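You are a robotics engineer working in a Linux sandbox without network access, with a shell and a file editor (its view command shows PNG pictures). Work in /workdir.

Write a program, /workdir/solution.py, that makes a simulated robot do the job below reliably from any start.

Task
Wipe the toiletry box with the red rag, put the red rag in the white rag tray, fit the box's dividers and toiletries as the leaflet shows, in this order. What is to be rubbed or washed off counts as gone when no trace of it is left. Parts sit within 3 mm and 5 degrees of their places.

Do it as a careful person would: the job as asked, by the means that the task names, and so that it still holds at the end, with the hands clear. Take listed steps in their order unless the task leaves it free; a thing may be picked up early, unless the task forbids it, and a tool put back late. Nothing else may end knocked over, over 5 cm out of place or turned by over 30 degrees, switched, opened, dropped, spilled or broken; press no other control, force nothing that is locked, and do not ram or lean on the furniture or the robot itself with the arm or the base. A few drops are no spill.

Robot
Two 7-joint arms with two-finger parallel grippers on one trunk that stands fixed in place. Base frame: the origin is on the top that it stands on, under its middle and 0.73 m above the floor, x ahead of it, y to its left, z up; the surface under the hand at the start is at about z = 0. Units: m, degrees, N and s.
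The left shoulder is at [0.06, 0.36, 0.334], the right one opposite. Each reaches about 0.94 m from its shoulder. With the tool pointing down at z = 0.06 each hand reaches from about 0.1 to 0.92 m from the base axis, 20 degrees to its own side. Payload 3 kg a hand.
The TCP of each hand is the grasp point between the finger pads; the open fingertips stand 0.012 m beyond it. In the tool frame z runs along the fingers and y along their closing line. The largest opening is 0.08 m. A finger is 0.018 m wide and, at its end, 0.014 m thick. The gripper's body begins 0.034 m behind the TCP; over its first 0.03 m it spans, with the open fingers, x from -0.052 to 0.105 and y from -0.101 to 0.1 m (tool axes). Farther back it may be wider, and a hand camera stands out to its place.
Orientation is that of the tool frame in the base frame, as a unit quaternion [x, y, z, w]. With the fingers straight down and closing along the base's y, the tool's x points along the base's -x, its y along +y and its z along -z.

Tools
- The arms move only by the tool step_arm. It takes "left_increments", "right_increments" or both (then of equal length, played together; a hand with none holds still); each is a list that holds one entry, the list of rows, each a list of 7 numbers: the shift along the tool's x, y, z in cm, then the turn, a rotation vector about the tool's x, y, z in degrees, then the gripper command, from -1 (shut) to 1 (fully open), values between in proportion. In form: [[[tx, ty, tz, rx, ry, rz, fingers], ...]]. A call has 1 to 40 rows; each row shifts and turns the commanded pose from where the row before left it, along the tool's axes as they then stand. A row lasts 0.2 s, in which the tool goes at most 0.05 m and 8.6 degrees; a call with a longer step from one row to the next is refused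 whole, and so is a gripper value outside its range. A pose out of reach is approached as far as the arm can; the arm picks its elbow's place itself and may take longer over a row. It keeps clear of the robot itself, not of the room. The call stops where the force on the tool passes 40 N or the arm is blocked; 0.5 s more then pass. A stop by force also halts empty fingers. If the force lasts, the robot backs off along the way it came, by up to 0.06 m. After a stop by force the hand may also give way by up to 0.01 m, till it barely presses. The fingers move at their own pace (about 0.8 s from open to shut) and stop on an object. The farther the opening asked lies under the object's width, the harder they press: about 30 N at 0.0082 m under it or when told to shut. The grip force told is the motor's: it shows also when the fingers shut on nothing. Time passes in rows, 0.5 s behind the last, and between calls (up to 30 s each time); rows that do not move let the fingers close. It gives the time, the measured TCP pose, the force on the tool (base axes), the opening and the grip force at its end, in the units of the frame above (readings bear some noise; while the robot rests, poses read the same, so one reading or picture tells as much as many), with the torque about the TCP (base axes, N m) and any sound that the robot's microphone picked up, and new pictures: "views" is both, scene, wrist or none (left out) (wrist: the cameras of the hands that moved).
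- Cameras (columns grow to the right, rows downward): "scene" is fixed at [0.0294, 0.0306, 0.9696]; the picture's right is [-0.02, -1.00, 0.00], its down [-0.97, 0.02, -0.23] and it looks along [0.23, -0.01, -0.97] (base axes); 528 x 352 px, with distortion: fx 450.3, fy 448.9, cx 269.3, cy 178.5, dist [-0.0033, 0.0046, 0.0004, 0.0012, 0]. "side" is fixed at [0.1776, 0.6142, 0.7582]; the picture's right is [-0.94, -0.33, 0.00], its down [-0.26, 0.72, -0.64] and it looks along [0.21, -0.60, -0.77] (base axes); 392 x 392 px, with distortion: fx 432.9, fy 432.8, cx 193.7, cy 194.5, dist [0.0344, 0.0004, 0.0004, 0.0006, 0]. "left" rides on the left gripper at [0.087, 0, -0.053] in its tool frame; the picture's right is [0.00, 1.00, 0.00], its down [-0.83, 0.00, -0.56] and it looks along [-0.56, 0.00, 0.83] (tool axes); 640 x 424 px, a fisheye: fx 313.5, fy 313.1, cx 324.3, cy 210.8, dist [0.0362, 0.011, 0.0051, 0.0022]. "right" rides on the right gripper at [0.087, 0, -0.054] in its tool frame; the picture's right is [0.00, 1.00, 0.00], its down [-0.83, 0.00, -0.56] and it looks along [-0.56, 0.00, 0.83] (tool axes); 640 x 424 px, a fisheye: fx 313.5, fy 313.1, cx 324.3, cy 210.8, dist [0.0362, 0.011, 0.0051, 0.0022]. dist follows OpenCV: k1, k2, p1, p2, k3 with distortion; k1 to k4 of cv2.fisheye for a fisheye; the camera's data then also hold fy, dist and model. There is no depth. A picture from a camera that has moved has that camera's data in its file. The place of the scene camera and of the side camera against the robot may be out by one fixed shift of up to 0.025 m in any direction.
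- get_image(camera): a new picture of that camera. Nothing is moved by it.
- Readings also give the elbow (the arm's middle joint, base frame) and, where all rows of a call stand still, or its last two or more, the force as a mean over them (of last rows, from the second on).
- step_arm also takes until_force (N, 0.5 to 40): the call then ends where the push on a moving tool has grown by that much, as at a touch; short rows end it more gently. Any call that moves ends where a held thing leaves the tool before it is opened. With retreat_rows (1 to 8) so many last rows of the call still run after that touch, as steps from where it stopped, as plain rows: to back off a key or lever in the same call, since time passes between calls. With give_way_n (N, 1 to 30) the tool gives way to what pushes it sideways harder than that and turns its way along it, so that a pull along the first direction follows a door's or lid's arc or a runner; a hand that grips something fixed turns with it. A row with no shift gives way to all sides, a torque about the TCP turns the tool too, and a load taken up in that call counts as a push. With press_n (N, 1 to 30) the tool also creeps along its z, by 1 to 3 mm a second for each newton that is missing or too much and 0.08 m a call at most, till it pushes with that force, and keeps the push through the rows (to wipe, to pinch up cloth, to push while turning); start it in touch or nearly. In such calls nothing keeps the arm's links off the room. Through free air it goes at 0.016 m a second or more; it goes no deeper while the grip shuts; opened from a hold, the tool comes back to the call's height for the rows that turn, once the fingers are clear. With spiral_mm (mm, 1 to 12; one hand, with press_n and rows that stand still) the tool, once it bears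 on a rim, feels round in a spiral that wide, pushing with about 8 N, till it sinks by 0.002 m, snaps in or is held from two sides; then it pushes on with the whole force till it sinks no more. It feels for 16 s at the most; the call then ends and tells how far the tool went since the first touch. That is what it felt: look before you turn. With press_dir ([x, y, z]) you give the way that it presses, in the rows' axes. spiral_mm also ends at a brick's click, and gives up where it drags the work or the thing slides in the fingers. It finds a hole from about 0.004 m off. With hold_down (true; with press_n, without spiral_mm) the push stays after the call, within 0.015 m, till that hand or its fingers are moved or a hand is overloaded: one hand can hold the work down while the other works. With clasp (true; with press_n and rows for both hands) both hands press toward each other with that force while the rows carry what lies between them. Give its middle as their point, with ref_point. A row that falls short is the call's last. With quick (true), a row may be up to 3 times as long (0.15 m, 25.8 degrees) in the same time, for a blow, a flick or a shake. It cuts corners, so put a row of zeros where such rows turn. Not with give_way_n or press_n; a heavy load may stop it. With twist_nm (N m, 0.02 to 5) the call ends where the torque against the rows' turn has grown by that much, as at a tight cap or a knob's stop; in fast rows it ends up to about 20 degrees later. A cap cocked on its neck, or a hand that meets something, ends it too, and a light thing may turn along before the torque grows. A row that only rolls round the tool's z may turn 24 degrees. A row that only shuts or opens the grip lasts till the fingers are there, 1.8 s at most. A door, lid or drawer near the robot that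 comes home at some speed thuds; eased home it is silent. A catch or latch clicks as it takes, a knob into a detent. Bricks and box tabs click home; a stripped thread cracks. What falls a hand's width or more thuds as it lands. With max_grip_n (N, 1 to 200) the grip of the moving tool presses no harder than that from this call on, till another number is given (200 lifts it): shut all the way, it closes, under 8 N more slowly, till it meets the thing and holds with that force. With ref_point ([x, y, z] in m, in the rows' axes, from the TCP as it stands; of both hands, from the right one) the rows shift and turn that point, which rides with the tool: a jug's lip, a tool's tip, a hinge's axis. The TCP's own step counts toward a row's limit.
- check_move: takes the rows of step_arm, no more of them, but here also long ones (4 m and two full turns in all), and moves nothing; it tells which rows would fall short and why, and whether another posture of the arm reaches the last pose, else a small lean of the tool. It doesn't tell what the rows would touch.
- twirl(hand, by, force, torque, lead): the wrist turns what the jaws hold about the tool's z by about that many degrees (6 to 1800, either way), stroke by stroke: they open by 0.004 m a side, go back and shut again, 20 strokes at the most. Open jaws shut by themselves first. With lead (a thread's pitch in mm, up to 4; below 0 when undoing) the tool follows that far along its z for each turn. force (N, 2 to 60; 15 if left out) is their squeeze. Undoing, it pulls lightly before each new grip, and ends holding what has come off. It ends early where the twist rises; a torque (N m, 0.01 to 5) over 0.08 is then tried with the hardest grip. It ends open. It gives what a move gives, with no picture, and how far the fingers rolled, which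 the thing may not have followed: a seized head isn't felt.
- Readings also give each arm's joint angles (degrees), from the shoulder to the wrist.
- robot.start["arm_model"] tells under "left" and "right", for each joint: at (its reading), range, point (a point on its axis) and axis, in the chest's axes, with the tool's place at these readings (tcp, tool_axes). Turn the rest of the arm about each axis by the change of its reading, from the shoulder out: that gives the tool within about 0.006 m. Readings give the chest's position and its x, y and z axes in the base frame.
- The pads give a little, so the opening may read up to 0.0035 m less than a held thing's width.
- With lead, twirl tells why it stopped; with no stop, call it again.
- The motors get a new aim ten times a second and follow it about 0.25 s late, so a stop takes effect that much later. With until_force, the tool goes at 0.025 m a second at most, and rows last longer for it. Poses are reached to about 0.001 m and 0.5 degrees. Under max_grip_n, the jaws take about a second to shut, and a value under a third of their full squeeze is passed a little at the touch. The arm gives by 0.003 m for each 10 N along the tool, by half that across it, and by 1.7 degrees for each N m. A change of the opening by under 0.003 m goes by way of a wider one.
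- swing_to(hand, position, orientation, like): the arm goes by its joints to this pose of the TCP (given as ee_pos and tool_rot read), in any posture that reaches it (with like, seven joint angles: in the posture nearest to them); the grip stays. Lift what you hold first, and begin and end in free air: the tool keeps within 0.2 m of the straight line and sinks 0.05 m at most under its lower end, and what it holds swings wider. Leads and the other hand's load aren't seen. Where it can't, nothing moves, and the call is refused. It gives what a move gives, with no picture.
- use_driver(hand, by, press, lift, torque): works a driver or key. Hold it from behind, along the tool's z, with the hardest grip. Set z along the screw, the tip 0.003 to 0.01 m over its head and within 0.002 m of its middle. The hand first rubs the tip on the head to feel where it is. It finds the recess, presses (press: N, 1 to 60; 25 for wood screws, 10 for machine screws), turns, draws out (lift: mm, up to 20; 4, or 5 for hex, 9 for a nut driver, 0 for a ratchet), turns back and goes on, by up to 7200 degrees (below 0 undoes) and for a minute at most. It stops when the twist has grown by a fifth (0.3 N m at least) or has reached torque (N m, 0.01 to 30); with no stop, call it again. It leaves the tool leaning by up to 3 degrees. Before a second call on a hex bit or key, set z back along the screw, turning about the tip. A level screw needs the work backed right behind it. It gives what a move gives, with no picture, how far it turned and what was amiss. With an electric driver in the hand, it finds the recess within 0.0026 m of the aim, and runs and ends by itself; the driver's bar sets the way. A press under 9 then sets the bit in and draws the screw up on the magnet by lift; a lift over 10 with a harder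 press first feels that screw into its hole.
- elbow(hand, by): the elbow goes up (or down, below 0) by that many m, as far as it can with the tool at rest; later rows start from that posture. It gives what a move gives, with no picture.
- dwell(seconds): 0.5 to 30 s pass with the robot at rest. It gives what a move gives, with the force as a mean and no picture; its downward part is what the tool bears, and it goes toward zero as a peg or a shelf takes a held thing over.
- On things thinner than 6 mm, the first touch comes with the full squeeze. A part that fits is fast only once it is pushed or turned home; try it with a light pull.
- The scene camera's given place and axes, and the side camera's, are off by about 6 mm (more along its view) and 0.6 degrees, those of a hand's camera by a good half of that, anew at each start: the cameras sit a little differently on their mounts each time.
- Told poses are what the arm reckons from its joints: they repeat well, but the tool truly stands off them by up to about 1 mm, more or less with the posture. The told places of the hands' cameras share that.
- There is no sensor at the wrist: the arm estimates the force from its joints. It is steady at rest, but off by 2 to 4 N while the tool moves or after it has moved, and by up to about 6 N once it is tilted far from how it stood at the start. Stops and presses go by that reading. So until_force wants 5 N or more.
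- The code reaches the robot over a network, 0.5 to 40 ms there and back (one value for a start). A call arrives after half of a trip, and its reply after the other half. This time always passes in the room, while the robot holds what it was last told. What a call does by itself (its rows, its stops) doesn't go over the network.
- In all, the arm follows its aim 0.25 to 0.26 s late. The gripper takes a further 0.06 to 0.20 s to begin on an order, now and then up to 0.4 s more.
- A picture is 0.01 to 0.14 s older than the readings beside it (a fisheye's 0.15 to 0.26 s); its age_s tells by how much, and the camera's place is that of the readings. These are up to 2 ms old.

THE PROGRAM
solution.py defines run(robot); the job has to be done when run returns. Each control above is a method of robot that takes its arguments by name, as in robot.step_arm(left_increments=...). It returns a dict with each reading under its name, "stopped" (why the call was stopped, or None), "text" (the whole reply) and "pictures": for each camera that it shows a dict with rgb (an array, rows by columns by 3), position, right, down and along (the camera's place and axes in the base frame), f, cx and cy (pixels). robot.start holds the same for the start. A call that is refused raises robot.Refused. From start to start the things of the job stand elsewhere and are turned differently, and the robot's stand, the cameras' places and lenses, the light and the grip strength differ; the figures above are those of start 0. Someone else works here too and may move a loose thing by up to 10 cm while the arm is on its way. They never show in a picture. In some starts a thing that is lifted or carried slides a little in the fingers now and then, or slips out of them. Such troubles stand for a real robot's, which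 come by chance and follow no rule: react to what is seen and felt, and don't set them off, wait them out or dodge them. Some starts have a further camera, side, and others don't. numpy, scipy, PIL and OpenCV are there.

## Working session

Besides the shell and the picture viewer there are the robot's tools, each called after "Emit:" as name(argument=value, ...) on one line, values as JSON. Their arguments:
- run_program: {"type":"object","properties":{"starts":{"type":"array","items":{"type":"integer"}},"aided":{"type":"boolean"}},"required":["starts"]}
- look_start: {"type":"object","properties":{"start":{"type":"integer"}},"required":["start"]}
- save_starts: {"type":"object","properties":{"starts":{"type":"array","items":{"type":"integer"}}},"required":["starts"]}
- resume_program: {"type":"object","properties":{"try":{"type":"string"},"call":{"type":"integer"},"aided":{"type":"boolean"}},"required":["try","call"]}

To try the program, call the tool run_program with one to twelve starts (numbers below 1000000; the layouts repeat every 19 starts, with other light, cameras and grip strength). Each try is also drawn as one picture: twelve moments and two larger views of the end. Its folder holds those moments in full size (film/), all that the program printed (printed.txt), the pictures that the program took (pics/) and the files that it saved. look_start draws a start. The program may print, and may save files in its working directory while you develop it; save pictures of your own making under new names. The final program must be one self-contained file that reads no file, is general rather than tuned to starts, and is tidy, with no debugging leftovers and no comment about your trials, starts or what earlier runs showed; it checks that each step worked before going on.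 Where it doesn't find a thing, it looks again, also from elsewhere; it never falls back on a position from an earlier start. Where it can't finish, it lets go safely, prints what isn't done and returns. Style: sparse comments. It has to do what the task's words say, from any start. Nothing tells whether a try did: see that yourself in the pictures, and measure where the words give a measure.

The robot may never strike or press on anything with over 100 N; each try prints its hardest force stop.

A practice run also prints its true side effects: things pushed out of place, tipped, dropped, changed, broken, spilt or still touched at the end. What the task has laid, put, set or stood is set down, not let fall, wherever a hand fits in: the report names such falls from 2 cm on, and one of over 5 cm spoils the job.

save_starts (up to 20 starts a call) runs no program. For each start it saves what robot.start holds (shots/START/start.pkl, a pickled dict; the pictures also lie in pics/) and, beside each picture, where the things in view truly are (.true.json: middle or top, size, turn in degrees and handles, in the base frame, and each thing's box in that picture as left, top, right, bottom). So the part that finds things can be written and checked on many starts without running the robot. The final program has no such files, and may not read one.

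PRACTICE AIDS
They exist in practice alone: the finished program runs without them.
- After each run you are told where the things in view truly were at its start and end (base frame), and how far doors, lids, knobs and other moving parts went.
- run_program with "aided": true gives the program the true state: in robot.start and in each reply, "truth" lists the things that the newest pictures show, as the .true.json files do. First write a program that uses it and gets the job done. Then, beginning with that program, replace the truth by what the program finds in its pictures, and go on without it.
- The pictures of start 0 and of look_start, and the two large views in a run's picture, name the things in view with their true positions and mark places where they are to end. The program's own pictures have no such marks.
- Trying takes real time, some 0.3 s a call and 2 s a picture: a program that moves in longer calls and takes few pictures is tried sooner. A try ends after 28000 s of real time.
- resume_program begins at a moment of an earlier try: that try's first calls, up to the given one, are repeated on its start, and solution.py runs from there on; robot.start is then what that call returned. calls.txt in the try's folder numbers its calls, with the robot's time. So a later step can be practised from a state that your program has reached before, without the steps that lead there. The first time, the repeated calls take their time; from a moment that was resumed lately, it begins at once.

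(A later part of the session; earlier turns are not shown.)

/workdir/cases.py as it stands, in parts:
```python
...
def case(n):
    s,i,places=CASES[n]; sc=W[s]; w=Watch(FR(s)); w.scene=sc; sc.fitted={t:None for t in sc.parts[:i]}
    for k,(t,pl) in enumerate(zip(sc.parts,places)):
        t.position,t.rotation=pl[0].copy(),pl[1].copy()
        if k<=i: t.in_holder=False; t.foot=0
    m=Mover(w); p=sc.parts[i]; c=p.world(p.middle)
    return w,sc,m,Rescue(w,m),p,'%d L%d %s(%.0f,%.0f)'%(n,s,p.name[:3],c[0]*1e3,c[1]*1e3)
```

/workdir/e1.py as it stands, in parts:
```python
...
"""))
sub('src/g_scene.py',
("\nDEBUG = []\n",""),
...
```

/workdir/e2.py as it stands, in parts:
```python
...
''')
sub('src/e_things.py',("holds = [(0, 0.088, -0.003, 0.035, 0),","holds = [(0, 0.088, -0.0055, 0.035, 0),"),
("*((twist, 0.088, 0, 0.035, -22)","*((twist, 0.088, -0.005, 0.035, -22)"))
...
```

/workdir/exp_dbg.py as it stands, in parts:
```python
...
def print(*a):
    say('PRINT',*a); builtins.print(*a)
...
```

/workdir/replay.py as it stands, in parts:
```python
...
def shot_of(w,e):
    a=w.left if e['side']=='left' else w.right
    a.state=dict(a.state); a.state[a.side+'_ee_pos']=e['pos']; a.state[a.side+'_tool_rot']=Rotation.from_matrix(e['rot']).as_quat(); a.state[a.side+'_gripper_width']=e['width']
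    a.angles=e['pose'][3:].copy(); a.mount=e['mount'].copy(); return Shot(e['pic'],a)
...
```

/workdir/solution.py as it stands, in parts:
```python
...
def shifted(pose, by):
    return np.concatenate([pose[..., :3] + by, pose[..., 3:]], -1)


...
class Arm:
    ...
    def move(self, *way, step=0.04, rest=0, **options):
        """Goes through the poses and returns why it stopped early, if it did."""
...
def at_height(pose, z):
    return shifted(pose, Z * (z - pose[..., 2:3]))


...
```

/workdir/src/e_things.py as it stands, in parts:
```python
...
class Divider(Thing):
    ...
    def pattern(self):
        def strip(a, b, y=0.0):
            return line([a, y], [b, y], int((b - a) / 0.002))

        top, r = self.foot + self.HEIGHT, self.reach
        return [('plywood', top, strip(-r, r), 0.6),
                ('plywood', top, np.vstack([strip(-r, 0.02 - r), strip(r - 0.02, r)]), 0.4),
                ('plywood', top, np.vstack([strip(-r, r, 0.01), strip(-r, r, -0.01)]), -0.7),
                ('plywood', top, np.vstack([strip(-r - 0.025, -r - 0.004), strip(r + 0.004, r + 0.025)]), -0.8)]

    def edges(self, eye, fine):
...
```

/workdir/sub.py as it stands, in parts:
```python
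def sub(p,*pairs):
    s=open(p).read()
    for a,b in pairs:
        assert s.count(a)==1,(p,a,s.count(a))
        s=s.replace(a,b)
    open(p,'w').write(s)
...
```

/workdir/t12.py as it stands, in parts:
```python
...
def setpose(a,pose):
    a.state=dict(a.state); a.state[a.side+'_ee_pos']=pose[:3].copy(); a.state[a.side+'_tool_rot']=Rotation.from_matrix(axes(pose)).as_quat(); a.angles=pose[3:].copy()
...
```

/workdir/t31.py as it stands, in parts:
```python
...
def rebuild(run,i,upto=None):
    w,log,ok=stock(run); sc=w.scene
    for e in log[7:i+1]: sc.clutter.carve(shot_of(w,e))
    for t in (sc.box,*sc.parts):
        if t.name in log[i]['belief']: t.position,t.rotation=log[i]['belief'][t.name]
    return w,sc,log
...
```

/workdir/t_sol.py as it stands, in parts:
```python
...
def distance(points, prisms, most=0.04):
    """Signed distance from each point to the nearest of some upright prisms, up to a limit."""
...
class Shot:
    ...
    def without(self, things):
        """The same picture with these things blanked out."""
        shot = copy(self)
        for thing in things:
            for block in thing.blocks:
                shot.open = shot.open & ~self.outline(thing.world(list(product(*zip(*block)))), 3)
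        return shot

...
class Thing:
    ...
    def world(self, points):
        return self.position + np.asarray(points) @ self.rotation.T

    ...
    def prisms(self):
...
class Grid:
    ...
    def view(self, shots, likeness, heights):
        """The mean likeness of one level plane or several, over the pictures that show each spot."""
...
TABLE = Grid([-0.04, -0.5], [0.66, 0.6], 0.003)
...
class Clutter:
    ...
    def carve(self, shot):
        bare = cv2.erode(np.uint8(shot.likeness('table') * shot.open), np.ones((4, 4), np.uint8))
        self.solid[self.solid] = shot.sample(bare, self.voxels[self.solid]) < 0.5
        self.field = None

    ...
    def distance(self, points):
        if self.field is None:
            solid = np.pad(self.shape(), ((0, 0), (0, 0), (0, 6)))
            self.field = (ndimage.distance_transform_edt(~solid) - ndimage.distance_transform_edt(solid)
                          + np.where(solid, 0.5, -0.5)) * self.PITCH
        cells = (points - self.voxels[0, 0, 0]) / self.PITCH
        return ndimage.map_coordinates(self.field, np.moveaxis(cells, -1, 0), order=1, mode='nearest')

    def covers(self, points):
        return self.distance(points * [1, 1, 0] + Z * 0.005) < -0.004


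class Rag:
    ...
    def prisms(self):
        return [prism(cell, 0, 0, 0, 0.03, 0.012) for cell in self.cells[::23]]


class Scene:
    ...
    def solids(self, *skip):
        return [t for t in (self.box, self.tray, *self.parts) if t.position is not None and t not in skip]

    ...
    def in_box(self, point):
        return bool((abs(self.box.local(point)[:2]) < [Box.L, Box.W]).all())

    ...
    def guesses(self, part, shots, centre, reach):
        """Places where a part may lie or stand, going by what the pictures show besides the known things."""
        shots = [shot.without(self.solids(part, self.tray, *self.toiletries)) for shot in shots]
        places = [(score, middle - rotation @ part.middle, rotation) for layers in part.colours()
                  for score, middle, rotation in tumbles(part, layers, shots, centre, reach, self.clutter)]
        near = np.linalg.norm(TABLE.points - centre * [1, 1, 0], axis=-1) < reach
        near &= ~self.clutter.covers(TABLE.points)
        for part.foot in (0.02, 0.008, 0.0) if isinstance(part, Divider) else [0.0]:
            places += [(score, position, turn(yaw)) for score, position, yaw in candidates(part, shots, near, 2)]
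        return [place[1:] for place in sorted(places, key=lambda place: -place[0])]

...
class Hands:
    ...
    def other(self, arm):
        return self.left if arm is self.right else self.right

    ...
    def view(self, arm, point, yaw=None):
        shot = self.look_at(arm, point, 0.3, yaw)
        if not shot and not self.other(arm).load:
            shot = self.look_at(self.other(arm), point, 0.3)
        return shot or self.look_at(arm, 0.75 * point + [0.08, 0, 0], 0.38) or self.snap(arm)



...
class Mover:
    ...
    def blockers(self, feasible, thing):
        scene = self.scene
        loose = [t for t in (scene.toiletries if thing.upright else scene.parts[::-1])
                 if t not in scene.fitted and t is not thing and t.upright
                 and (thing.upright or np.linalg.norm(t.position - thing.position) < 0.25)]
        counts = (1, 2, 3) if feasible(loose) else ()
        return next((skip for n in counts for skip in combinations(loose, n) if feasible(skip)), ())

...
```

```bash
cd /workdir && cat t36.py; echo -----; cat t35.py; echo -----; cat t31.py; echo ----; cat exp_dbg.py; echo ----; cat exp_a.py; echo ----; cat cases.py; ls
```

```text
from t31 import *
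run,i,k=sys.argv[1],int(sys.argv[2]),int(sys.argv[3])
w,sc,log=rebuild(run,i); part=sc.parts[k]; shots=[shot_of(w,e) for e in log[i:i+3]]
for s in shots: sc.clutter.carve(s)
others=sc.solids(part,sc.tray); part.in_holder=False
for (position,rotation) in sc.guesses(part,shots,part.position*[1,1,0],0.22):
    part.position,part.rotation=position,rotation; a=part.world(part.middle)*1e3; ya=part.yaw
    standing = isinstance(part, Divider) and abs(rotation[2, 2]) > 0.999
    freedom = spread(0.01, 0.01, 0.01, *[15 * (not standing)] * 2, 15)
    for reaches in ((4, 4) if standing else (9, 7, 5, 4), (4, 2.5, 1.5, 1.5)): share = fit(part, shots, freedom, reaches, others, True)[0]
    print(a.round(),round(ya),round(rotation[2,2],2),'->',(part.world(part.middle)*1e3).round(),round(part.yaw),round(part.rotation[2,2],2),'share %.2f'%share,sc.could_rest(part))
im=np.hstack([np.uint8(np.clip(s.rgb,0,255))[:330,110:530] for s in shots]); cv2.imwrite('v/m.png',im[...,::-1])
-----
from falls import *
F=falls('022_start*')+falls('025_start*')+falls('021_start*')+falls('023_start*')
runs=sorted({f[0] for f in F})[int(sys.argv[1])::2]
for run in runs:
    w,log,ok=stock(run); sc=w.scene; done=7
    for r,name,idx in F:
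        if r!=run or len(idx)<3: continue
        for e in log[done:idx[-1]+1]: sc.clutter.carve(shot_of(w,e))
        done=idx[-1]+1
        for t in (sc.box,*sc.parts):
            if t.name in log[idx[0]]['belief']: t.position,t.rotation=log[idx[0]]['belief'][t.name]
        p=[p for p in sc.parts if p.name==name][0]; shots=[shot_of(w,log[i]) for i in idx]; t0=time.time()
        got=sc.locate_fallen(p,shots,p.position*[1,1,0]); t=truth_of(log,name,idx)
        print(run,name,got,*( ('err',((p.world(p.middle)-t['centre'])*1e3).round(1),'tilt %s/%.0f'%(t.get('tilt'),np.degrees(np.arccos(np.clip(p.rotation[2,2],-1,1)))),np.array(t['centre'])*1e3) if t else ('no truth',)),'%.0fs'%(time.time()-t0),flush=True)
-----
from t12 import *
def rebuild(run,i,upto=None):
    w,log,ok=stock(run); sc=w.scene
    for e in log[7:i+1]: sc.clutter.carve(shot_of(w,e))
    for t in (sc.box,*sc.parts):
        if t.name in log[i]['belief']: t.position,t.rotation=log[i]['belief'][t.name]
    return w,sc,log
if __name__=='__main__':
    w,sc,log=rebuild(sys.argv[1],int(sys.argv[2])); part=sc.parts[int(sys.argv[3])]; part.in_holder=False
    pickle.dump(sc,open('v/sc.pkl','wb'))
    emulate(w,part)
----

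import pickle, time, traceback, builtins
np.set_printoptions(suppress=True,linewidth=200,precision=2)
LOG=[]; TXT=[]
def say(*a):
    TXT.append(' '.join(str(x) for x in a))
def print(*a):
    say('PRINT',*a); builtins.print(*a)
def snap(self,arm):
    import sys
    r=self.robot.get_image(camera=arm.side); pic=r['pictures'][arm.side]
    f=sys._getframe(1); tag=f.f_code.co_name+'<'+f.f_back.f_code.co_name
    sc=self.scene
    LOG.append(dict(name=len(LOG),tag=tag,side=arm.side,pic=pic,truth=r.get('truth'),pose=arm.pose,pos=arm.position,rot=arm.rotation,width=arm.width,mount=arm.mount.copy(),clock=arm.state['clock'],
        load=arm.load.name if arm.load else None,belief={t.name:(t.position.copy(),t.rotation.copy()) for t in sc.solids()}))
    say('t%.0f'%arm.state['clock'],'snap',len(LOG)-1,tag,arm.side,np.round(arm.pose[:3]*1e3,1),np.round(arm.pose[3:],1),'w%.1f'%(arm.width*1e3),
        'HELD '+arm.load.name+' '+cmp(arm.load) if isinstance(arm.load,Thing) else '')
    shot=Shot(pic,arm); self.scene.clutter.carve(shot); return shot
Hands.snap=snap
_play=Arm.play
def play(self,rows,**o):
    s=_play(self,rows,**o)
    snd=[l[:120] for l in self.state['text'].split('\n') if 'sound' in l or 'heard' in l or 'microph' in l]
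    if s or o or snd: say('t%.0f'%self.state['clock'],'  play',self.side,len(rows),{k:v for k,v in o.items() if k!='press_dir'},np.round(self.position*1e3,1),'F',self.read('force'),'w%.1f'%(self.width*1e3),(s or '')[:90],*snd)
    return s
Arm.play=play
def can_follow(self,way):
    poses = between([self.pose, *way], 0.12, 30.0)
    try: reply = self.robot.check_move(**{f'{self.side}_increments': [self.rows(poses)]})
    except self.robot.Refused as e:
        say('   check refused',e); return False
    if f'{self.side} hand would fall short' in reply['text']:
        say('   check',self.side,self.pose.round(2),way[-1].round(2),reply['text'][:260]); return False
    return True
Arm.can_follow=can_follow
def tr(name,near=None):
    c=[t for t in LOG[-1]['truth'] or [] if t['name'] in name and 'centre' in t]
    if near is not None: c.sort(key=lambda t:np.linalg.norm(np.array(t['centre'])-near))
    return c[0] if c else None
def cen(t): return t.world(Z*t.blocks[-1][1][2]/2 if not isinstance(t,Box) else Z*.04)
def cmp(t):
    o=tr(t.name,t.position)
    if o is None: return '-'
    return 'err %s yaw %.1f tilt %s/%.0f'%(np.round((cen(t)-o['centre'])*1e3,1),wrap(t.yaw-o['yaw'],t.symmetry if not t.is_round else 1e-9),o.get('tilt'),np.degrees(np.arccos(min(1,t.rotation[2,2]))))
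def logged(cls,name,after=None):
    f=getattr(cls,name)
    def g(self,*a,**k):
        r=f(self,*a,**k); say('    ',name,*[getattr(x,'name','') for x in a],'->',r if isinstance(r,(bool,float,np.bool_,np.floating)) else '',after(self,*a) if after else ''); return r
    setattr(cls,name,g)
logged(Scene,'confirm',lambda s,t,*a:cmp(t)); logged(Scene,'locate',lambda s,t,*a:cmp(t) if isinstance(t,Thing) and t.position is not None and t is not s.tray else '')
logged(Wiping,'dust_left'); logged(Wiping,'is_stowed'); logged(Fitting,'push_home'); logged(Fitting,'slide_down'); logged(Mover,'put_away'); logged(Mover,'set_aside'); logged(Watch,'look_around')
logged(Scene,'locate_fallen',lambda s,t,*a:cmp(t)+' at %s'%(t.world(t.middle)*1e3).round()); logged(Rescue,'take_over'); logged(Rescue,'lay_out'); logged(Watch,'examine'); logged(Mover,'drag'); logged(Hands,'park',lambda s,a:'%s %s'%(a.side,a.read('joint angles')))
_grasp=Mover.grasp
def grasp(self,part,hold):
    say('     grasp',part.name,hold.arm.side,(hold.pose[:3]*1e3).round(),hold.pose[3:].round(),'grip',(hold.grip.pose[:3]*1e3).round(),hold.grip.pose[3:].round(),'w',hold.grip.width)
    try: return _grasp(self,part,hold)
    finally: say('     width %.1f'%(hold.arm.width*1e3),'F',hold.arm.read('force'))
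Mover.grasp=grasp
logged(Seat,'update',lambda s,shot:cmp(s.part)+' off %s'%((s.part.local(shot.tcp)-s.tcp)*1e3).round(1))
def off_place(self,arm,p):
    o=tr(p.name); b=tr('toiletry box'); pos=self.scene.box.local(p.position)-self.places[p][0]
    return 'seen off %s e%.2f'%((pos*1e3).round(1),self.error(p))+(' true off %s yaw %.1f'%(((np.array(o['centre'])-b['centre'])@turn(b['yaw'])-self.places[p][0])[:2]*1e3,wrap(o['yaw']-b['yaw'],90)) if o and b else '')
logged(Fitting,'inspect',off_place)
_fit=Fitting.fit
def fit_(self,part):
    say('=====',part.name); return _fit(self,part)
Fitting.fit=fit_
_run=run
def run(robot):
    try: _run(robot)
    except Exception as e:
        say(traceback.format_exc()); builtins.print(repr(e))
    builtins.print('clock %.0f, %d pictures'%(max(e['clock'] for e in LOG),len(LOG)))
    pickle.dump(LOG,open('log.pkl','wb')); open('trace.txt','w').write('\n'.join(TXT)+'\n')
----
# practice harness: no wiping; lets go of some parts during their first carry to exercise the recovery
_init=Job.__init__
def init(self,robot):
    _init(self,robot); global RND,DROP,SKIP
    RND=np.random.default_rng(int(robot.start['pictures']['scene']['rgb'].sum())%100000)
    P=self.scene.parts; DROP={P[RND.integers(3)],P[3+RND.integers(3)]}; SKIP=set()
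    if RND.random()<0.6: DROP.add(P[RND.integers(6)])
    self.steps=[self.steps[0]]+self.steps[3:9]
Job.__init__=init
_hrun=Hands.run
def hrun(self,arm,*way,**o):
    import sys
    if arm.load in DROP and sys._getframe(1).f_code.co_name=='reaches' and sys._getframe(3).f_code.co_name=='bring':
        DROP.discard(arm.load)
        poses=between([arm.pose,*way],0.025,7.0); k=int(RND.integers(3,min(16,len(poses)-2)))
        rows=arm.rows(poses[:k+2])
        for r in rows[k-1:]: r[6]=min(1,(arm.width+0.014)/0.04-1)
        arm.play(rows); arm.resync(); arm.angles=arm.unwound(arm.pose)[3:]; arm.set_fingers(0)
        builtins.print('LET GO',arm.load.name,'t%.0f'%arm.state['clock'],np.round(arm.position*1e3)); say('LETGO',arm.load.name)
        return self.check_load(arm)
    return _hrun(self,arm,*way,**o)
Hands.run=hrun
def tidy(self):
    self.watch.find_dropped()
    for part in sorted(self.scene.parts, key=lambda p: not any(arm.load is p for arm in self.watch.arms)):
        if part.position is not None and not part.upright and part not in SKIP:
            say('=== stand up',part.name); self.stand_up(part); builtins.print('stood up',part.name,'t%.0f'%max(a.state['clock'] for a in self.watch.arms))
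Rescue.tidy=tidy
def do(self):
    while self.steps:
        name,step=self.steps.pop(0)
        try:
            if not any(p.name in name for p in SKIP): self.attempt(step)
        except Failure as e:
            builtins.print('GAVE UP',name,e); say('GAVE UP',name,e); self.watch.dropped=None
            SKIP.update(p for p in self.scene.parts if not p.upright)
            if self.watch.holder(): return
            if any(isinstance(p,Divider) and p.is_short for p in SKIP): SKIP.add(self.scene.long)
        for arm in self.watch.arms: arm.refused.clear()
Job.do=do
def attempt(self, step):
    seen=[]
    for _ in range(6):
        try:
            self.rescue.tidy()
            return step()
        except Trouble as trouble:
            print(f'Trying again: {trouble}'[:110])
            self.watch.back_off(); seen.append(str(trouble))
            if seen.count(str(trouble))>=3 or ('no room' in str(trouble) and seen.count(str(trouble))>=2): break
    raise Failure('too many tries')
Job.attempt=attempt
----
from t12 import *
W=pickle.load(open('v/scenes.pkl','rb')); CASES=pickle.load(open('v/cases.pkl','rb'))
for sc in W.values(): sc.rag.cells=sc.rag.cells-sc.rag.position+sc.tray.position
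def case(n):
    s,i,places=CASES[n]; sc=W[s]; w=Watch(FR(s)); w.scene=sc; sc.fitted={t:None for t in sc.parts[:i]}
    for k,(t,pl) in enumerate(zip(sc.parts,places)):
        t.position,t.rotation=pl[0].copy(),pl[1].copy()
        if k<=i: t.in_holder=False; t.foot=0
    m=Mover(w); p=sc.parts[i]; c=p.world(p.middle)
    return w,sc,m,Rescue(w,m),p,'%d L%d %s(%.0f,%.0f)'%(n,s,p.name[:3],c[0]*1e3,c[1]*1e3)
cases.py
data.py
dbg.py
dust.py
e1.py
e2.py
e3.py
e4.py
ex1_body.py
ex2_body.py
ex3_body.py
ex4_body.py
ex5_body.py
ex6_body.py
ex7_body.py
exp_a.py
exp_a2.py
exp_b.py
exp_c.py
exp_collect.py
exp_dbg.py
exp_div.py
exp_e.py
exp_post.py
explib.py
falls.py
fitgeo.py
floor.py
held.py
mont.py
off.py
off2.py
off3.py
pics
prep.py
rep.py
replay.py
runs
shots
showlog.py
solution.py
src
src_020
src_021
src_022
src_023
src_025
start0
sub.py
t1.py
t10.py
t11.py
t12.py
t13.py
t14.py
t15.py
t16.py
t17.py
t18.py
t19.py
t2.py
t20.py
t21.py
t22.py
t23.py
t24.py
t25.py
t26.py
t27.py
t28.py
t29.py
t3.py
t30.py
t31.py
t32.py
t33.py
t34.py
t35.py
t36.py
t4.py
t5.py
t6.py
t7.py
t8.py
t9.py
t_sol.py
test_vis.py
tune.py
v
vis0.py
vis1.py
```

```bash
cd /workdir && cat > /tmp/e.py <<'E'
from sub import *
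sub('src/g_scene.py',
("""        near &= ~self.clutter.covers(TABLE.points)
""","""        known = [p for other in self.solids(part, self.tray) for p in other.prisms()]
        near &= ~self.clutter.covers(TABLE.points) & (distance(TABLE.points, known) > 0.002)
"""))
E
cat sub.py; PYTHONPATH=. python /tmp/e.py; cat src/*.py > t_sol.py; head -20 t12.py; python t36.py 025_start2 10 0
```

```text
def sub(p,*pairs):
    s=open(p).read()
    for a,b in pairs:
        assert s.count(a)==1,(p,a,s.count(a))
        s=s.replace(a,b)
    open(p,'w').write(s)
def between(p,a,b,new):
    s=open(p).read(); i=s.index(a); j=s.index(b,i) if b else len(s); open(p,'w').write(s[:i]+new+s[j:])
from replay import *
def setpose(a,pose):
    a.state=dict(a.state); a.state[a.side+'_ee_pos']=pose[:3].copy(); a.state[a.side+'_tool_rot']=Rotation.from_matrix(axes(pose)).as_quat(); a.angles=pose[3:].copy()
def setw(a,wd): a.state=dict(a.state); a.state[a.side+'_gripper_width']=wd
def goto(a,pose):
    if a.load:
        p,r=(a.load.position-a.position)@a.rotation,a.rotation.T@a.load.rotation
    setpose(a,pose)
    if a.load: a.load.position,a.load.rotation=a.position+a.rotation@p,a.rotation@r
def emulate(w,part,verbose=True):
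    m=Mover(w); R=Rescue(w,m); t=time.time()
    for a in w.arms: a.load=None; setpose(a,w.PARK[a.side])
    for _ in range(4):
        a=w.holder()
        if not a:
            t=time.time(); hold=R.plan(part,())
            if not hold: print('  NO PLAN %.1fs'%(time.time()-t)); return False
            a=hold.arm; print('  plan %.1fs'%(time.time()-t),a.side,'grip',hold.grip.pose.round(3),hold.grip.width,'hand',hold.pose.round(3),'regrips',regrips(part,hold.grip.pose))
            setpose(a,hold.pose); a.load=part; setw(a,hold.grip.width)
        held=own_pose(a); t=time.time()
[ 317. -179.   25.] -16 0.06 -> [ 306. -174.   19.] -10 -0.03 share 0.36 True
[ 451. -115.  128.] -40 -0.72 -> [ 454. -116.  131.] -38 -0.75 share 0.30 False
[446. -91. 120.] 9 -0.38 -> [448. -84. 126.] 20 -0.56 share 0.29 False
[225.  35. 101.] 5 0.4 -> [229.  32. 115.] 7 0.37 share 0.29 False
[ 457. -117.  118.] -34 -0.35 -> [ 436. -109.  135.] -31 -0.18 share 0.27 False
[314.  61.  62.] -122 0.08 -> [320.  63.  65.] -137 -0.04 share 0.18 False
[457. -89. 114.] -162 0.48 -> [462. -71. 126.] -171 0.54 share 0.23 False
[480. -73. 139.] -10 0.41 -> [509. -69. 109.] -4 0.33 share 0.23 True
[236. 103.  22.] 15 1.0 -> [237.  98.  28.] 14 1.0 share 0.33 False
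[ 311. -236.   22.] 171 1.0 -> [ 312. -229.   31.] 170 1.0 share 0.66 False
[ 287. -230.   30.] 174 1.0 -> [ 288. -224.   32.] 170 1.0 share 0.60 False
[239.  61.  42.] 15 1.0 -> [240.  58.  45.] 11 1.0 share 0.05 True
[ 368. -233.   42.] 171 1.0 -> [ 367. -239.   31.] 170 1.0 share 0.50 False
[269.  79.  30.] 165 1.0 -> [273.  77.  32.] 167 1.0 share 0.16 False
```

```bash
cd /workdir && cat replay.py; cat > t37.py <<'E'
from t31 import *
run,i,k=sys.argv[1],int(sys.argv[2]),int(sys.argv[3])
w,sc,log=rebuild(run,i); part=sc.parts[k]; shots=[shot_of(w,e) for e in log[i:i+3]]
for s in shots: sc.clutter.carve(s)
for t in sc.solids(): print(t.name,(t.position*1e3).round(),round(t.yaw),t.upright)
ims=[]
sh=[s.without(sc.solids(part,sc.tray,*sc.toiletries)) for s in shots]
for name in ('plywood','shaded plywood'):
    v=TABLE.view(sh,name,0.044); ims.append(np.uint8(v*255)[40:170,60:230][::-1,::-1])
ims.append(np.uint8(sc.clutter.covers(TABLE.points)*255)[40:170,60:230][::-1,::-1])
top=cv2.resize(np.hstack(ims),None,fx=2.5,fy=2.5,interpolation=cv2.INTER_NEAREST)
im=np.hstack([np.uint8(np.clip(s.rgb,0,255)*(0.4+0.6*s.open[...,None]))[:330,110:535] for s in sh])
cv2.imwrite('v/m.png',np.vstack([np.dstack([top]*3),im[...,::-1]]))
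E
python t37.py 025_start2 10 0
```

```text
# scene from a run's first pictures
from off import *
from t2 import tru
import glob
def load(run): return pickle.load(open(f'runs/{run}/log.pkl','rb'))
def shot_of(w,e):
    a=w.left if e['side']=='left' else w.right
    a.state=dict(a.state); a.state[a.side+'_ee_pos']=e['pos']; a.state[a.side+'_tool_rot']=Rotation.from_matrix(e['rot']).as_quat(); a.state[a.side+'_gripper_width']=e['width']
    a.angles=e['pose'][3:].copy(); a.mount=e['mount'].copy(); return Shot(e['pic'],a)
def stock(run,n=7):
    log=load(run); w=Watch(FR(0)); sc=w.scene; use=[shot_of(w,e) for e in log[:n]]
    for x in use: sc.clutter.carve(x)
    sc.box.put(*candidates(sc.box,use[:3],True,count=1)[0][1:]); calibrate(sc.box,use[:7])
    ok=[sc.locate(t,use[:7]) for t in (sc.box,sc.tray,sc.rag,sc.long,*sc.shorts,*sc.toiletries)]
    return w,log,ok
toiletry box [248.  26.  -1.] -166 True
rag tray [437. 259.   0.] 90 True
first short divider [258. -68.   0.] 170 True
second short divider [ 329. -151.    8.] 170 True
long divider [ 315. -230.    8.] 170 True
balm pot [ 330. -318.   -0.] 0 True
lotion bottle [ 540. -286.   -0.] 0 True
toner bottle [ 471. -172.    0.] 56 True
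```

View /workdir/v/m.png

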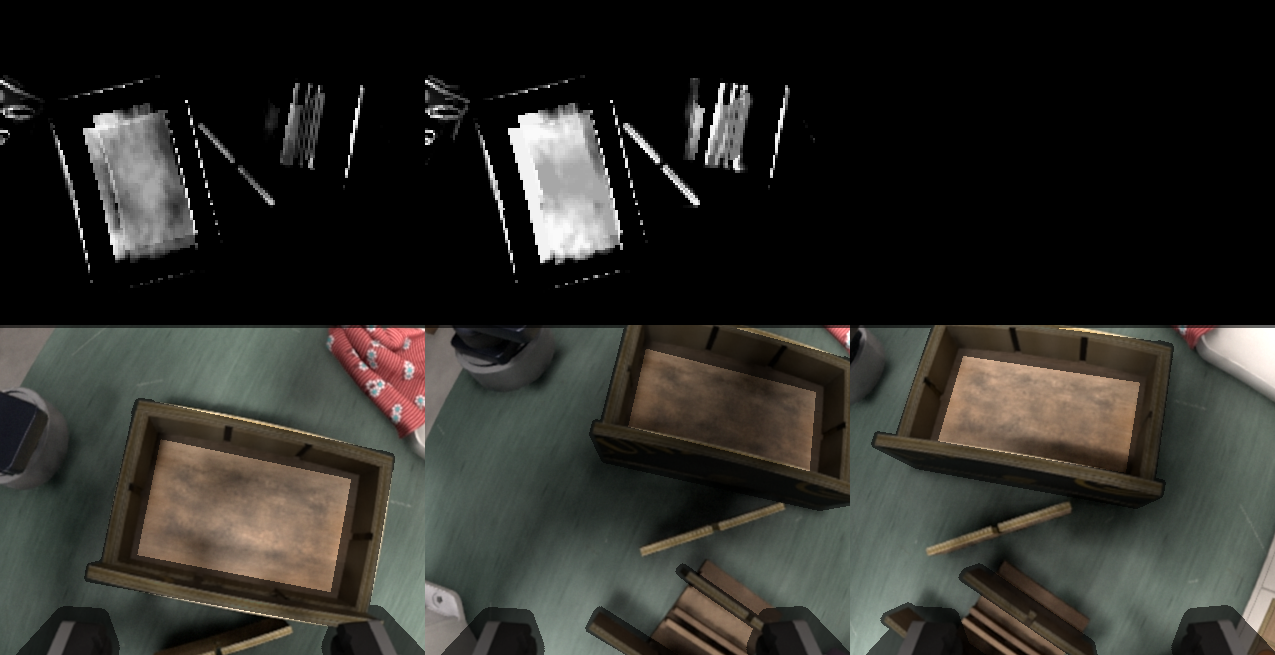

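```bash
cd /workdir && cat > /tmp/e.py <<'E'
from sub import *
sub('src/e_things.py',
("""        top, r = self.foot + self.HEIGHT, self.reach
        return [('plywood', top, strip(-r, r), 0.6),
                ('plywood', top, np.vstack([strip(-r, 0.02 - r), strip(r - 0.02, r)]), 0.4),
                ('plywood', top, np.vstack([strip(-r, r, 0.01), strip(-r, r, -0.01)]), -0.7),
                ('plywood', top, np.vstack([strip(-r - 0.025, -r - 0.004), strip(r + 0.004, r + 0.025)]), -0.8)]
""","""        wood, top, r = 'plywood' if self.in_holder else 'shaded plywood', self.foot + self.HEIGHT, self.reach
        return [(wood, top, strip(-r, r), 0.6),
                (wood, top, np.vstack([strip(-r, 0.02 - r), strip(r - 0.02, r)]), 0.4),
                (wood, top, np.vstack([strip(-r, r, 0.01), strip(-r, r, -0.01)]), -0.7),
                (wood, top, np.vstack([strip(-r - 0.025, -r - 0.004), strip(r + 0.004, r + 0.025)]), -0.8)]
"""))
sub('src/g_scene.py',("> 0.002)\n        for part.foot","> 0.008)\n        for part.foot"))
E
PYTHONPATH=. python /tmp/e.py; cat off.py | head -30; python t36.py 025_start2 10 0
```

```text
# offline: scene from the logs, planner checks
import os,sys; os.system('cat src/*.py > t_sol.py')
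from data import *
import t_sol as S, time
from t_sol import *
np.set_printoptions(suppress=True,linewidth=220,precision=3)
class FR:
    class Refused(Exception): pass
    def __init__(s,k): s.start=pickle.load(open(f'shots/{k}/start.pkl','rb'))
def build(s,log):
    w=Watch(FR(s)); sh,arms=shots(log,S); sc=w.scene
    use=[sh[k] for k in 's0 s1 s2 box0 box1 lbox0 lbox1'.split()]
    for x in use: sc.clutter.carve(x)
    sc.box.put(*candidates(sc.box,use[:3],True,count=1)[0][1:]); calibrate(sc.box,use)
    ok=[sc.locate(t,use) for t in (sc.box,sc.tray,sc.rag,sc.long,*sc.shorts,*sc.toiletries)]
    return w,ok
def cmap(sc):
    h=(sc.clutter.shape()*np.arange(1,30)).max(2).astype(float)
    im=cv2.applyColorMap(np.uint8(h*8.5),cv2.COLORMAP_JET); im[h==0]=0
    im=cv2.resize(im,None,fx=3,fy=3,interpolation=cv2.INTER_NEAREST)
    for t in sc.solids():
        for p in t.world(t.surface):
            i,j=((p[:2]-[-.1,-.75])/.01*3+1).astype(int); im[i,j]=255
    for p in sc.rag.cells[::5]:
        i,j=((p[:2]-[-.1,-.75])/.01*3+1).astype(int); im[i,j]=(255,0,255)
    return im[::-1,::-1]
if __name__=='__main__':
    from dbg import sheet
    ims=[];W={}
    for s,log in logs():
[ 317. -179.   25.] -16 0.06 -> [ 306. -174.   19.] -10 -0.03 share 0.36 True
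[ 451. -115.  128.] -40 -0.72 -> [ 454. -116.  131.] -38 -0.75 share 0.30 False
[446. -91. 120.] 9 -0.38 -> [448. -84. 126.] 20 -0.56 share 0.29 False
[225.  35. 101.] 5 0.4 -> [229.  32. 115.] 7 0.37 share 0.29 False
[272. -95.  22.] 42 1.0 -> [271. -95.  21.] 43 1.0 share 0.86 True
[ 457. -117.  118.] -34 -0.35 -> [ 436. -109.  135.] -31 -0.18 share 0.27 False
[269. -95.  30.] 42 1.0 -> [271. -95.  21.] 43 1.0 share 0.86 True
[314.  61.  62.] -122 0.08 -> [320.  63.  65.] -137 -0.04 share 0.18 False
[457. -89. 114.] -162 0.48 -> [462. -71. 126.] -171 0.54 share 0.23 False
[480. -73. 139.] -10 0.41 -> [509. -69. 109.] -4 0.33 share 0.23 True
[ 302. -158.   22.] 171 1.0 -> [ 306. -160.    9.] 168 1.0 share 0.22 False
[236.  58.  42.] 18 1.0 -> [245.  53.  50.] 14 1.0 share 0.07 True
[263.  61.  30.] 3 1.0 -> [263.  52.  41.] 6 1.0 share 0.09 True
[269.  55.  42.] 0 1.0 -> [270.  51.  50.] 6 1.0 share 0.13 True
```

```bash
cd /workdir && cat t29.py; cat > t38.py <<'E'
from cases import *
for n in range(int(sys.argv[1]),len(CASES),int(sys.argv[2])):
    w,sc,m,R,p,tag=case(n); t=time.time()
    for a in w.arms: setpose(a,w.PARK[a.side])
    feasible=partial(R.plan,p) if not p.upright else None
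    if feasible is None: continue
    if feasible(()): print(tag,'direct %.0fs'%(time.time()-t),flush=True); continue
    b=m.blockers(feasible,p)
    if b: print(tag,'blockers',[x.name[:3] for x in b],'%.0fs'%(time.time()-t),flush=True); continue
    if sc.in_box(p.world(p.middle)): print(tag,'IN BOX',flush=True); continue
    plan=partial(m.plan_drag,p,feasible); d=plan(())
    if d: print(tag,'drag',d[0].side,d[1].round(2),d[2].round(2),'%.0fs'%(time.time()-t),flush=True); continue
    b=m.blockers(plan,p)
    print(tag,'drag after' if b else 'NONE',[x.name[:3] for x in b],'%.0fs'%(time.time()-t),flush=True)
E
(timeout 560 python t38.py 0 4 > v/t38a.txt 2>&1 &) ; sleep 2; timeout 555 python t38.py 1 4 > v/t38b.txt 2>&1; cat v/t38a.txt v/t38b.txt
```

```text
from cases import *
for n in range(int(sys.argv[1]),len(CASES),2):
    w,sc,m,R,p,tag=case(n); how='ok'
    if not R.plan(p,()):
        loose=[t for t in sc.parts if t not in sc.fitted and t is not p]
        if R.plan(p,loose): how='loose'
        elif R.plan(p,[sc.box,*sc.fitted]): how='box'
        elif R.plan(p,sc.solids()): how='all'
        else:
            h=sc.holder; sc.holder={}; how='holder' if R.plan(p,sc.solids()) else 'reach/clutter'; sc.holder=h
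    print(tag,how,flush=True)
0 L1 lon(270,-74) direct 1s
4 L1 lot(415,-186) direct 13s
8 L2 fir(246,-110) drag left [   0.23   -0.13    0.02 -263.78    0.    -12.  ] [-0.03 -0.02  0.  ] 2s
12 L2 lon(278,-100) drag left [  0.24  -0.11   0.02 -82.33  28.     0.  ] [-0.04 -0.01  0.  ] 4s
16 L2 lot(392,-230) drag left [  0.39  -0.24   0.05 -94.14   0.     0.  ] [-0.   -0.04  0.  ] 4s
20 L3 bal(308,-105) blockers ['ton'] 2s
24 L3 ton(344,-89) drag left [   0.33   -0.1     0.05 -240.49  -14.      0.  ] [0.03 0.02 0.  ] 1s
28 L4 bal(441,10) direct 1s
32 L4 ton(163,-172) direct 1s
36 L5 sec(387,30) drag left [  0.39   0.03   0.02 -67.77  14.     0.  ] [-0.07 -0.03  0.  ] 7s
40 L5 bal(180,7) direct 33s
44 L5 ton(412,5) direct 2s
48 L6 lot(392,111) drag right [ 0.39  0.12  0.05 78.44  0.    0.  ] [-0.01  0.04  0.  ] 5s
52 L8 bal(217,-203) blockers ['ton'] 19s
56 L8 ton(179,-201) direct 3s
60 L9 lot(483,-86) direct 2s
64 L10 fir(318,55) drag after ['lot'] 7s
68 L10 lon(247,30) drag left [  0.25   0.03   0.02 -81.74  14.     0.  ] [-0.04  0.01  0.  ] 2s
72 L10 lot(399,21) direct 10s
1 L1 bal(-25,-208) NONE [] 3s
5 L1 ton(306,-255) direct 0s
9 L2 sec(315,-72) drag left [  0.32  -0.07   0.02 -76.95  14.     0.  ] [0.04 0.01 0.  ] 3s
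13 L2 bal(251,-110) drag left [  0.25  -0.11   0.06 -23.85   0.     0.  ] [-0.03 -0.02  0.  ] 3s
17 L2 ton(408,-91) direct 3s
21 L3 lot(182,-149) direct 18s
25 L4 sec(153,-9) drag left [   0.15    0.04    0.02 -121.25    0.    -12.  ] [-0.04  0.    0.  ] 3s
29 L4 lot(360,-112) direct 1s
33 L5 fir(365,5) drag left [  0.34   0.     0.02 -85.    14.     0.  ] [-0.08 -0.01  0.  ] 3s
37 L5 lon(353,12) direct 1s
41 L5 lot(502,-169) direct 2s
45 L6 bal(185,-7) drag left [   0.17   -0.01    0.06 -182.47    0.      0.  ] [-0.04 -0.02  0.  ] 5s
49 L6 ton(204,-124) direct 2s
53 L8 lot(211,-266) direct 6s
57 L9 sec(312,-69) direct 1s
61 L9 lot(594,-205) NONE [] 2s
65 L10 fir(245,44) drag after ['lot'] 8s
69 L10 lon(233,36) direct 1s
73 L10 lot(477,148) direct 1s
77 L11 bal(396,-286) blockers ['ton'] 2s
81 L11 ton(371,-183) direct 0s
85 L13 sec(321,-61) drag left [   0.32   -0.06    0.02 -219.59    0.      0.  ] [ 0.04 -0.01  0.  ] 9s
89 L13 bal(400,-235) direct 5s
93 L13 ton(418,-67) direct 0s
97 L14 lot(68,-193) NONE [] 8s
101 L16 fir(411,-99) direct 1s
105 L16 lon(220,-189) direct 1s
109 L16 lot(501,-233) direct 2s
113 L17 bal(393,-18) direct 14s
117 L17 ton(363,110) drag right [  0.37   0.1    0.05 185.33   0.     0.  ] [ 0.01 -0.08  0.  ] 5s
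121 L18 sec(268,30) drag left [  0.27   0.03   0.02 -99.97  14.     0.  ] [-0.04  0.01  0.  ] 2s
125 L18 bal(123,-69) direct 7s
129 L18 ton(338,27) NONE [] 4s
```

```bash
cd /workdir && cat > exp_f.py <<'E'

def run(robot):
    arm=Arm(robot,'left')
    arm.opening=0.0
    arm.move(at_height(arm.pose,0.38))
    for o in (dict(press_n=5,press_dir=arm.downward,until_force=18),):
        try:
            s=arm.move(shifted(arm.pose,[-0.04,0,0]),step=0.005,**o); print(s,arm.state['text'][:900])
        except robot.Refused as e: print('REFUSED',e)
E
cat src/*.py exp_f.py > solution.py
```

```text
(no output)
```

Emit:
run_program(starts=[0], aided=true)

```text
start 0: the program ran to its end; ended at 4 s after 2 calls; force stops 0; side effects: none; picture: runs/027_start0/film.png
truly, at the start (base frame, m): red rag middle [0.255, 0.262, 0.016], its own corners [[0.189, 0.319, 0.001], [0.195, 0.27, 0.001], [0.317, 0.179, 0.001], [0.317, 0.321, 0.003]], 42% lying open; toiletry box middle [0.232, 0.005, 0.04], turned 8.0 degrees; white rag tray top [0.39, 0.295, 0.004], turned -91.0 degrees; short divider middle [0.285, -0.129, 0.03], turned -7.0 degrees; short divider middle [0.281, -0.169, 0.03], turned -7.0 degrees; long divider middle [0.276, -0.209, 0.03], turned -7.0 degrees; toner bottle middle [0.319, -0.285, 0.069], turned 85.0 degrees; lotion bottle middle [0.407, -0.053, 0.055], turned 87.0 degrees; balm pot middle [0.184, -0.281, 0.034], turned -88.0 degrees; toiletry leaflet middle [0.577, 0.017, 0.133], turned -90.0 degrees; ring peg middle [0.385, -0.37, 0.028], turned -90.0 degrees; ring peg middle [0.385, -0.41, 0.028], turned -90.0 degrees; tall side middle [0.24, -0.38, 0.081], turned 0.0 degrees; ring peg middle [0.385, -0.45, 0.028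], turned -90.0 degrees; tall side middle [0.24, -0.42, 0.081], turned 0.0 degrees; divider holder middle [0.281, -0.169, 0.01], turned -7.0 degrees
truly, at the end (base frame, m): red rag middle [0.255, 0.262, 0.016], its own corners [[0.189, 0.319, 0.001], [0.195, 0.27, 0.001], [0.317, 0.179, 0.001], [0.317, 0.321, 0.003]], 42% lying open; toiletry box middle [0.232, 0.005, 0.04], turned 8.0 degrees; white rag tray top [0.39, 0.295, 0.004], turned -91.0 degrees; short divider middle [0.285, -0.129, 0.03], turned -7.0 degrees; short divider middle [0.281, -0.169, 0.03], turned -7.0 degrees; long divider middle [0.276, -0.209, 0.03], turned -7.0 degrees; toner bottle middle [0.319, -0.285, 0.069], turned 85.0 degrees; lotion bottle middle [0.407, -0.053, 0.055], turned 87.0 degrees; balm pot middle [0.184, -0.281, 0.034], turned -88.0 degrees; ring peg middle [0.385, -0.37, 0.028], turned -90.0 degrees; ring peg middle [0.385, -0.41, 0.028], turned -90.0 degrees; toiletry leaflet middle [0.577, 0.017, 0.133], turned -90.0 degrees; tall side middle [0.24, -0.38, 0.081], turned 0.0 degrees; ring peg middle [0.385, -0.45, 0.028], turned -90.0 degrees; tall side middle [0.24, -0.42, 0.081], turned 0.0 degrees; divider holder middle [0.281, -0.169, 0.01], turned -7.0 degrees
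None clock: 3.6
left_ee_pos: [0.4989, 0.1956, 0.3661]
left_tool_rot: [0.0, 1.0, -0.001, -0.003]
left_force: [-1.3, 0.5, 1.0]
left_moment: [-0.08, -0.21, 0.28]
left_gripper_width: 0.0
left_finger_force: 23.8
left_joint angles: [13.3, -15.0, 6.7, 129.8, 2.1, 65.3, 18.9]
left_elbow: [0.0551, 0.3509, 0.6601]
right_ee_pos: [0.4618, -0.2586, 0.3082]
right_tool_rot: [0.0, 1.0, 0.0, 0.001]
right_force: [0.8, -0.6, 0.6]
right_moment: [0.06, 0.05, 0.02]
right_gripper_width: 0.08
right_finger_force: 0.0
right_joint angles: [5.4, -21.8, 8.4, 145.1, 3.7, 56.5, 11.2]
right_elbow: [0.0169, -0.3519, 0.658]
left joints allow a turn about the tool's z of: [230.0, -100.0]
chest position: [-0.0002, 0.0001, 0.3338]
chest axes: [[1.0, 0.0, 0.0], [0.0, 1.0, 0.0], [0.0, 0.0, 1.0]]
```

```bash
cd /workdir && rm -rf src_028 && cp -r src src_028 && cat src/*.py exp_dbg.py exp_a.py > solution.py && python -c "import solution"
```

```text
(no output)
```

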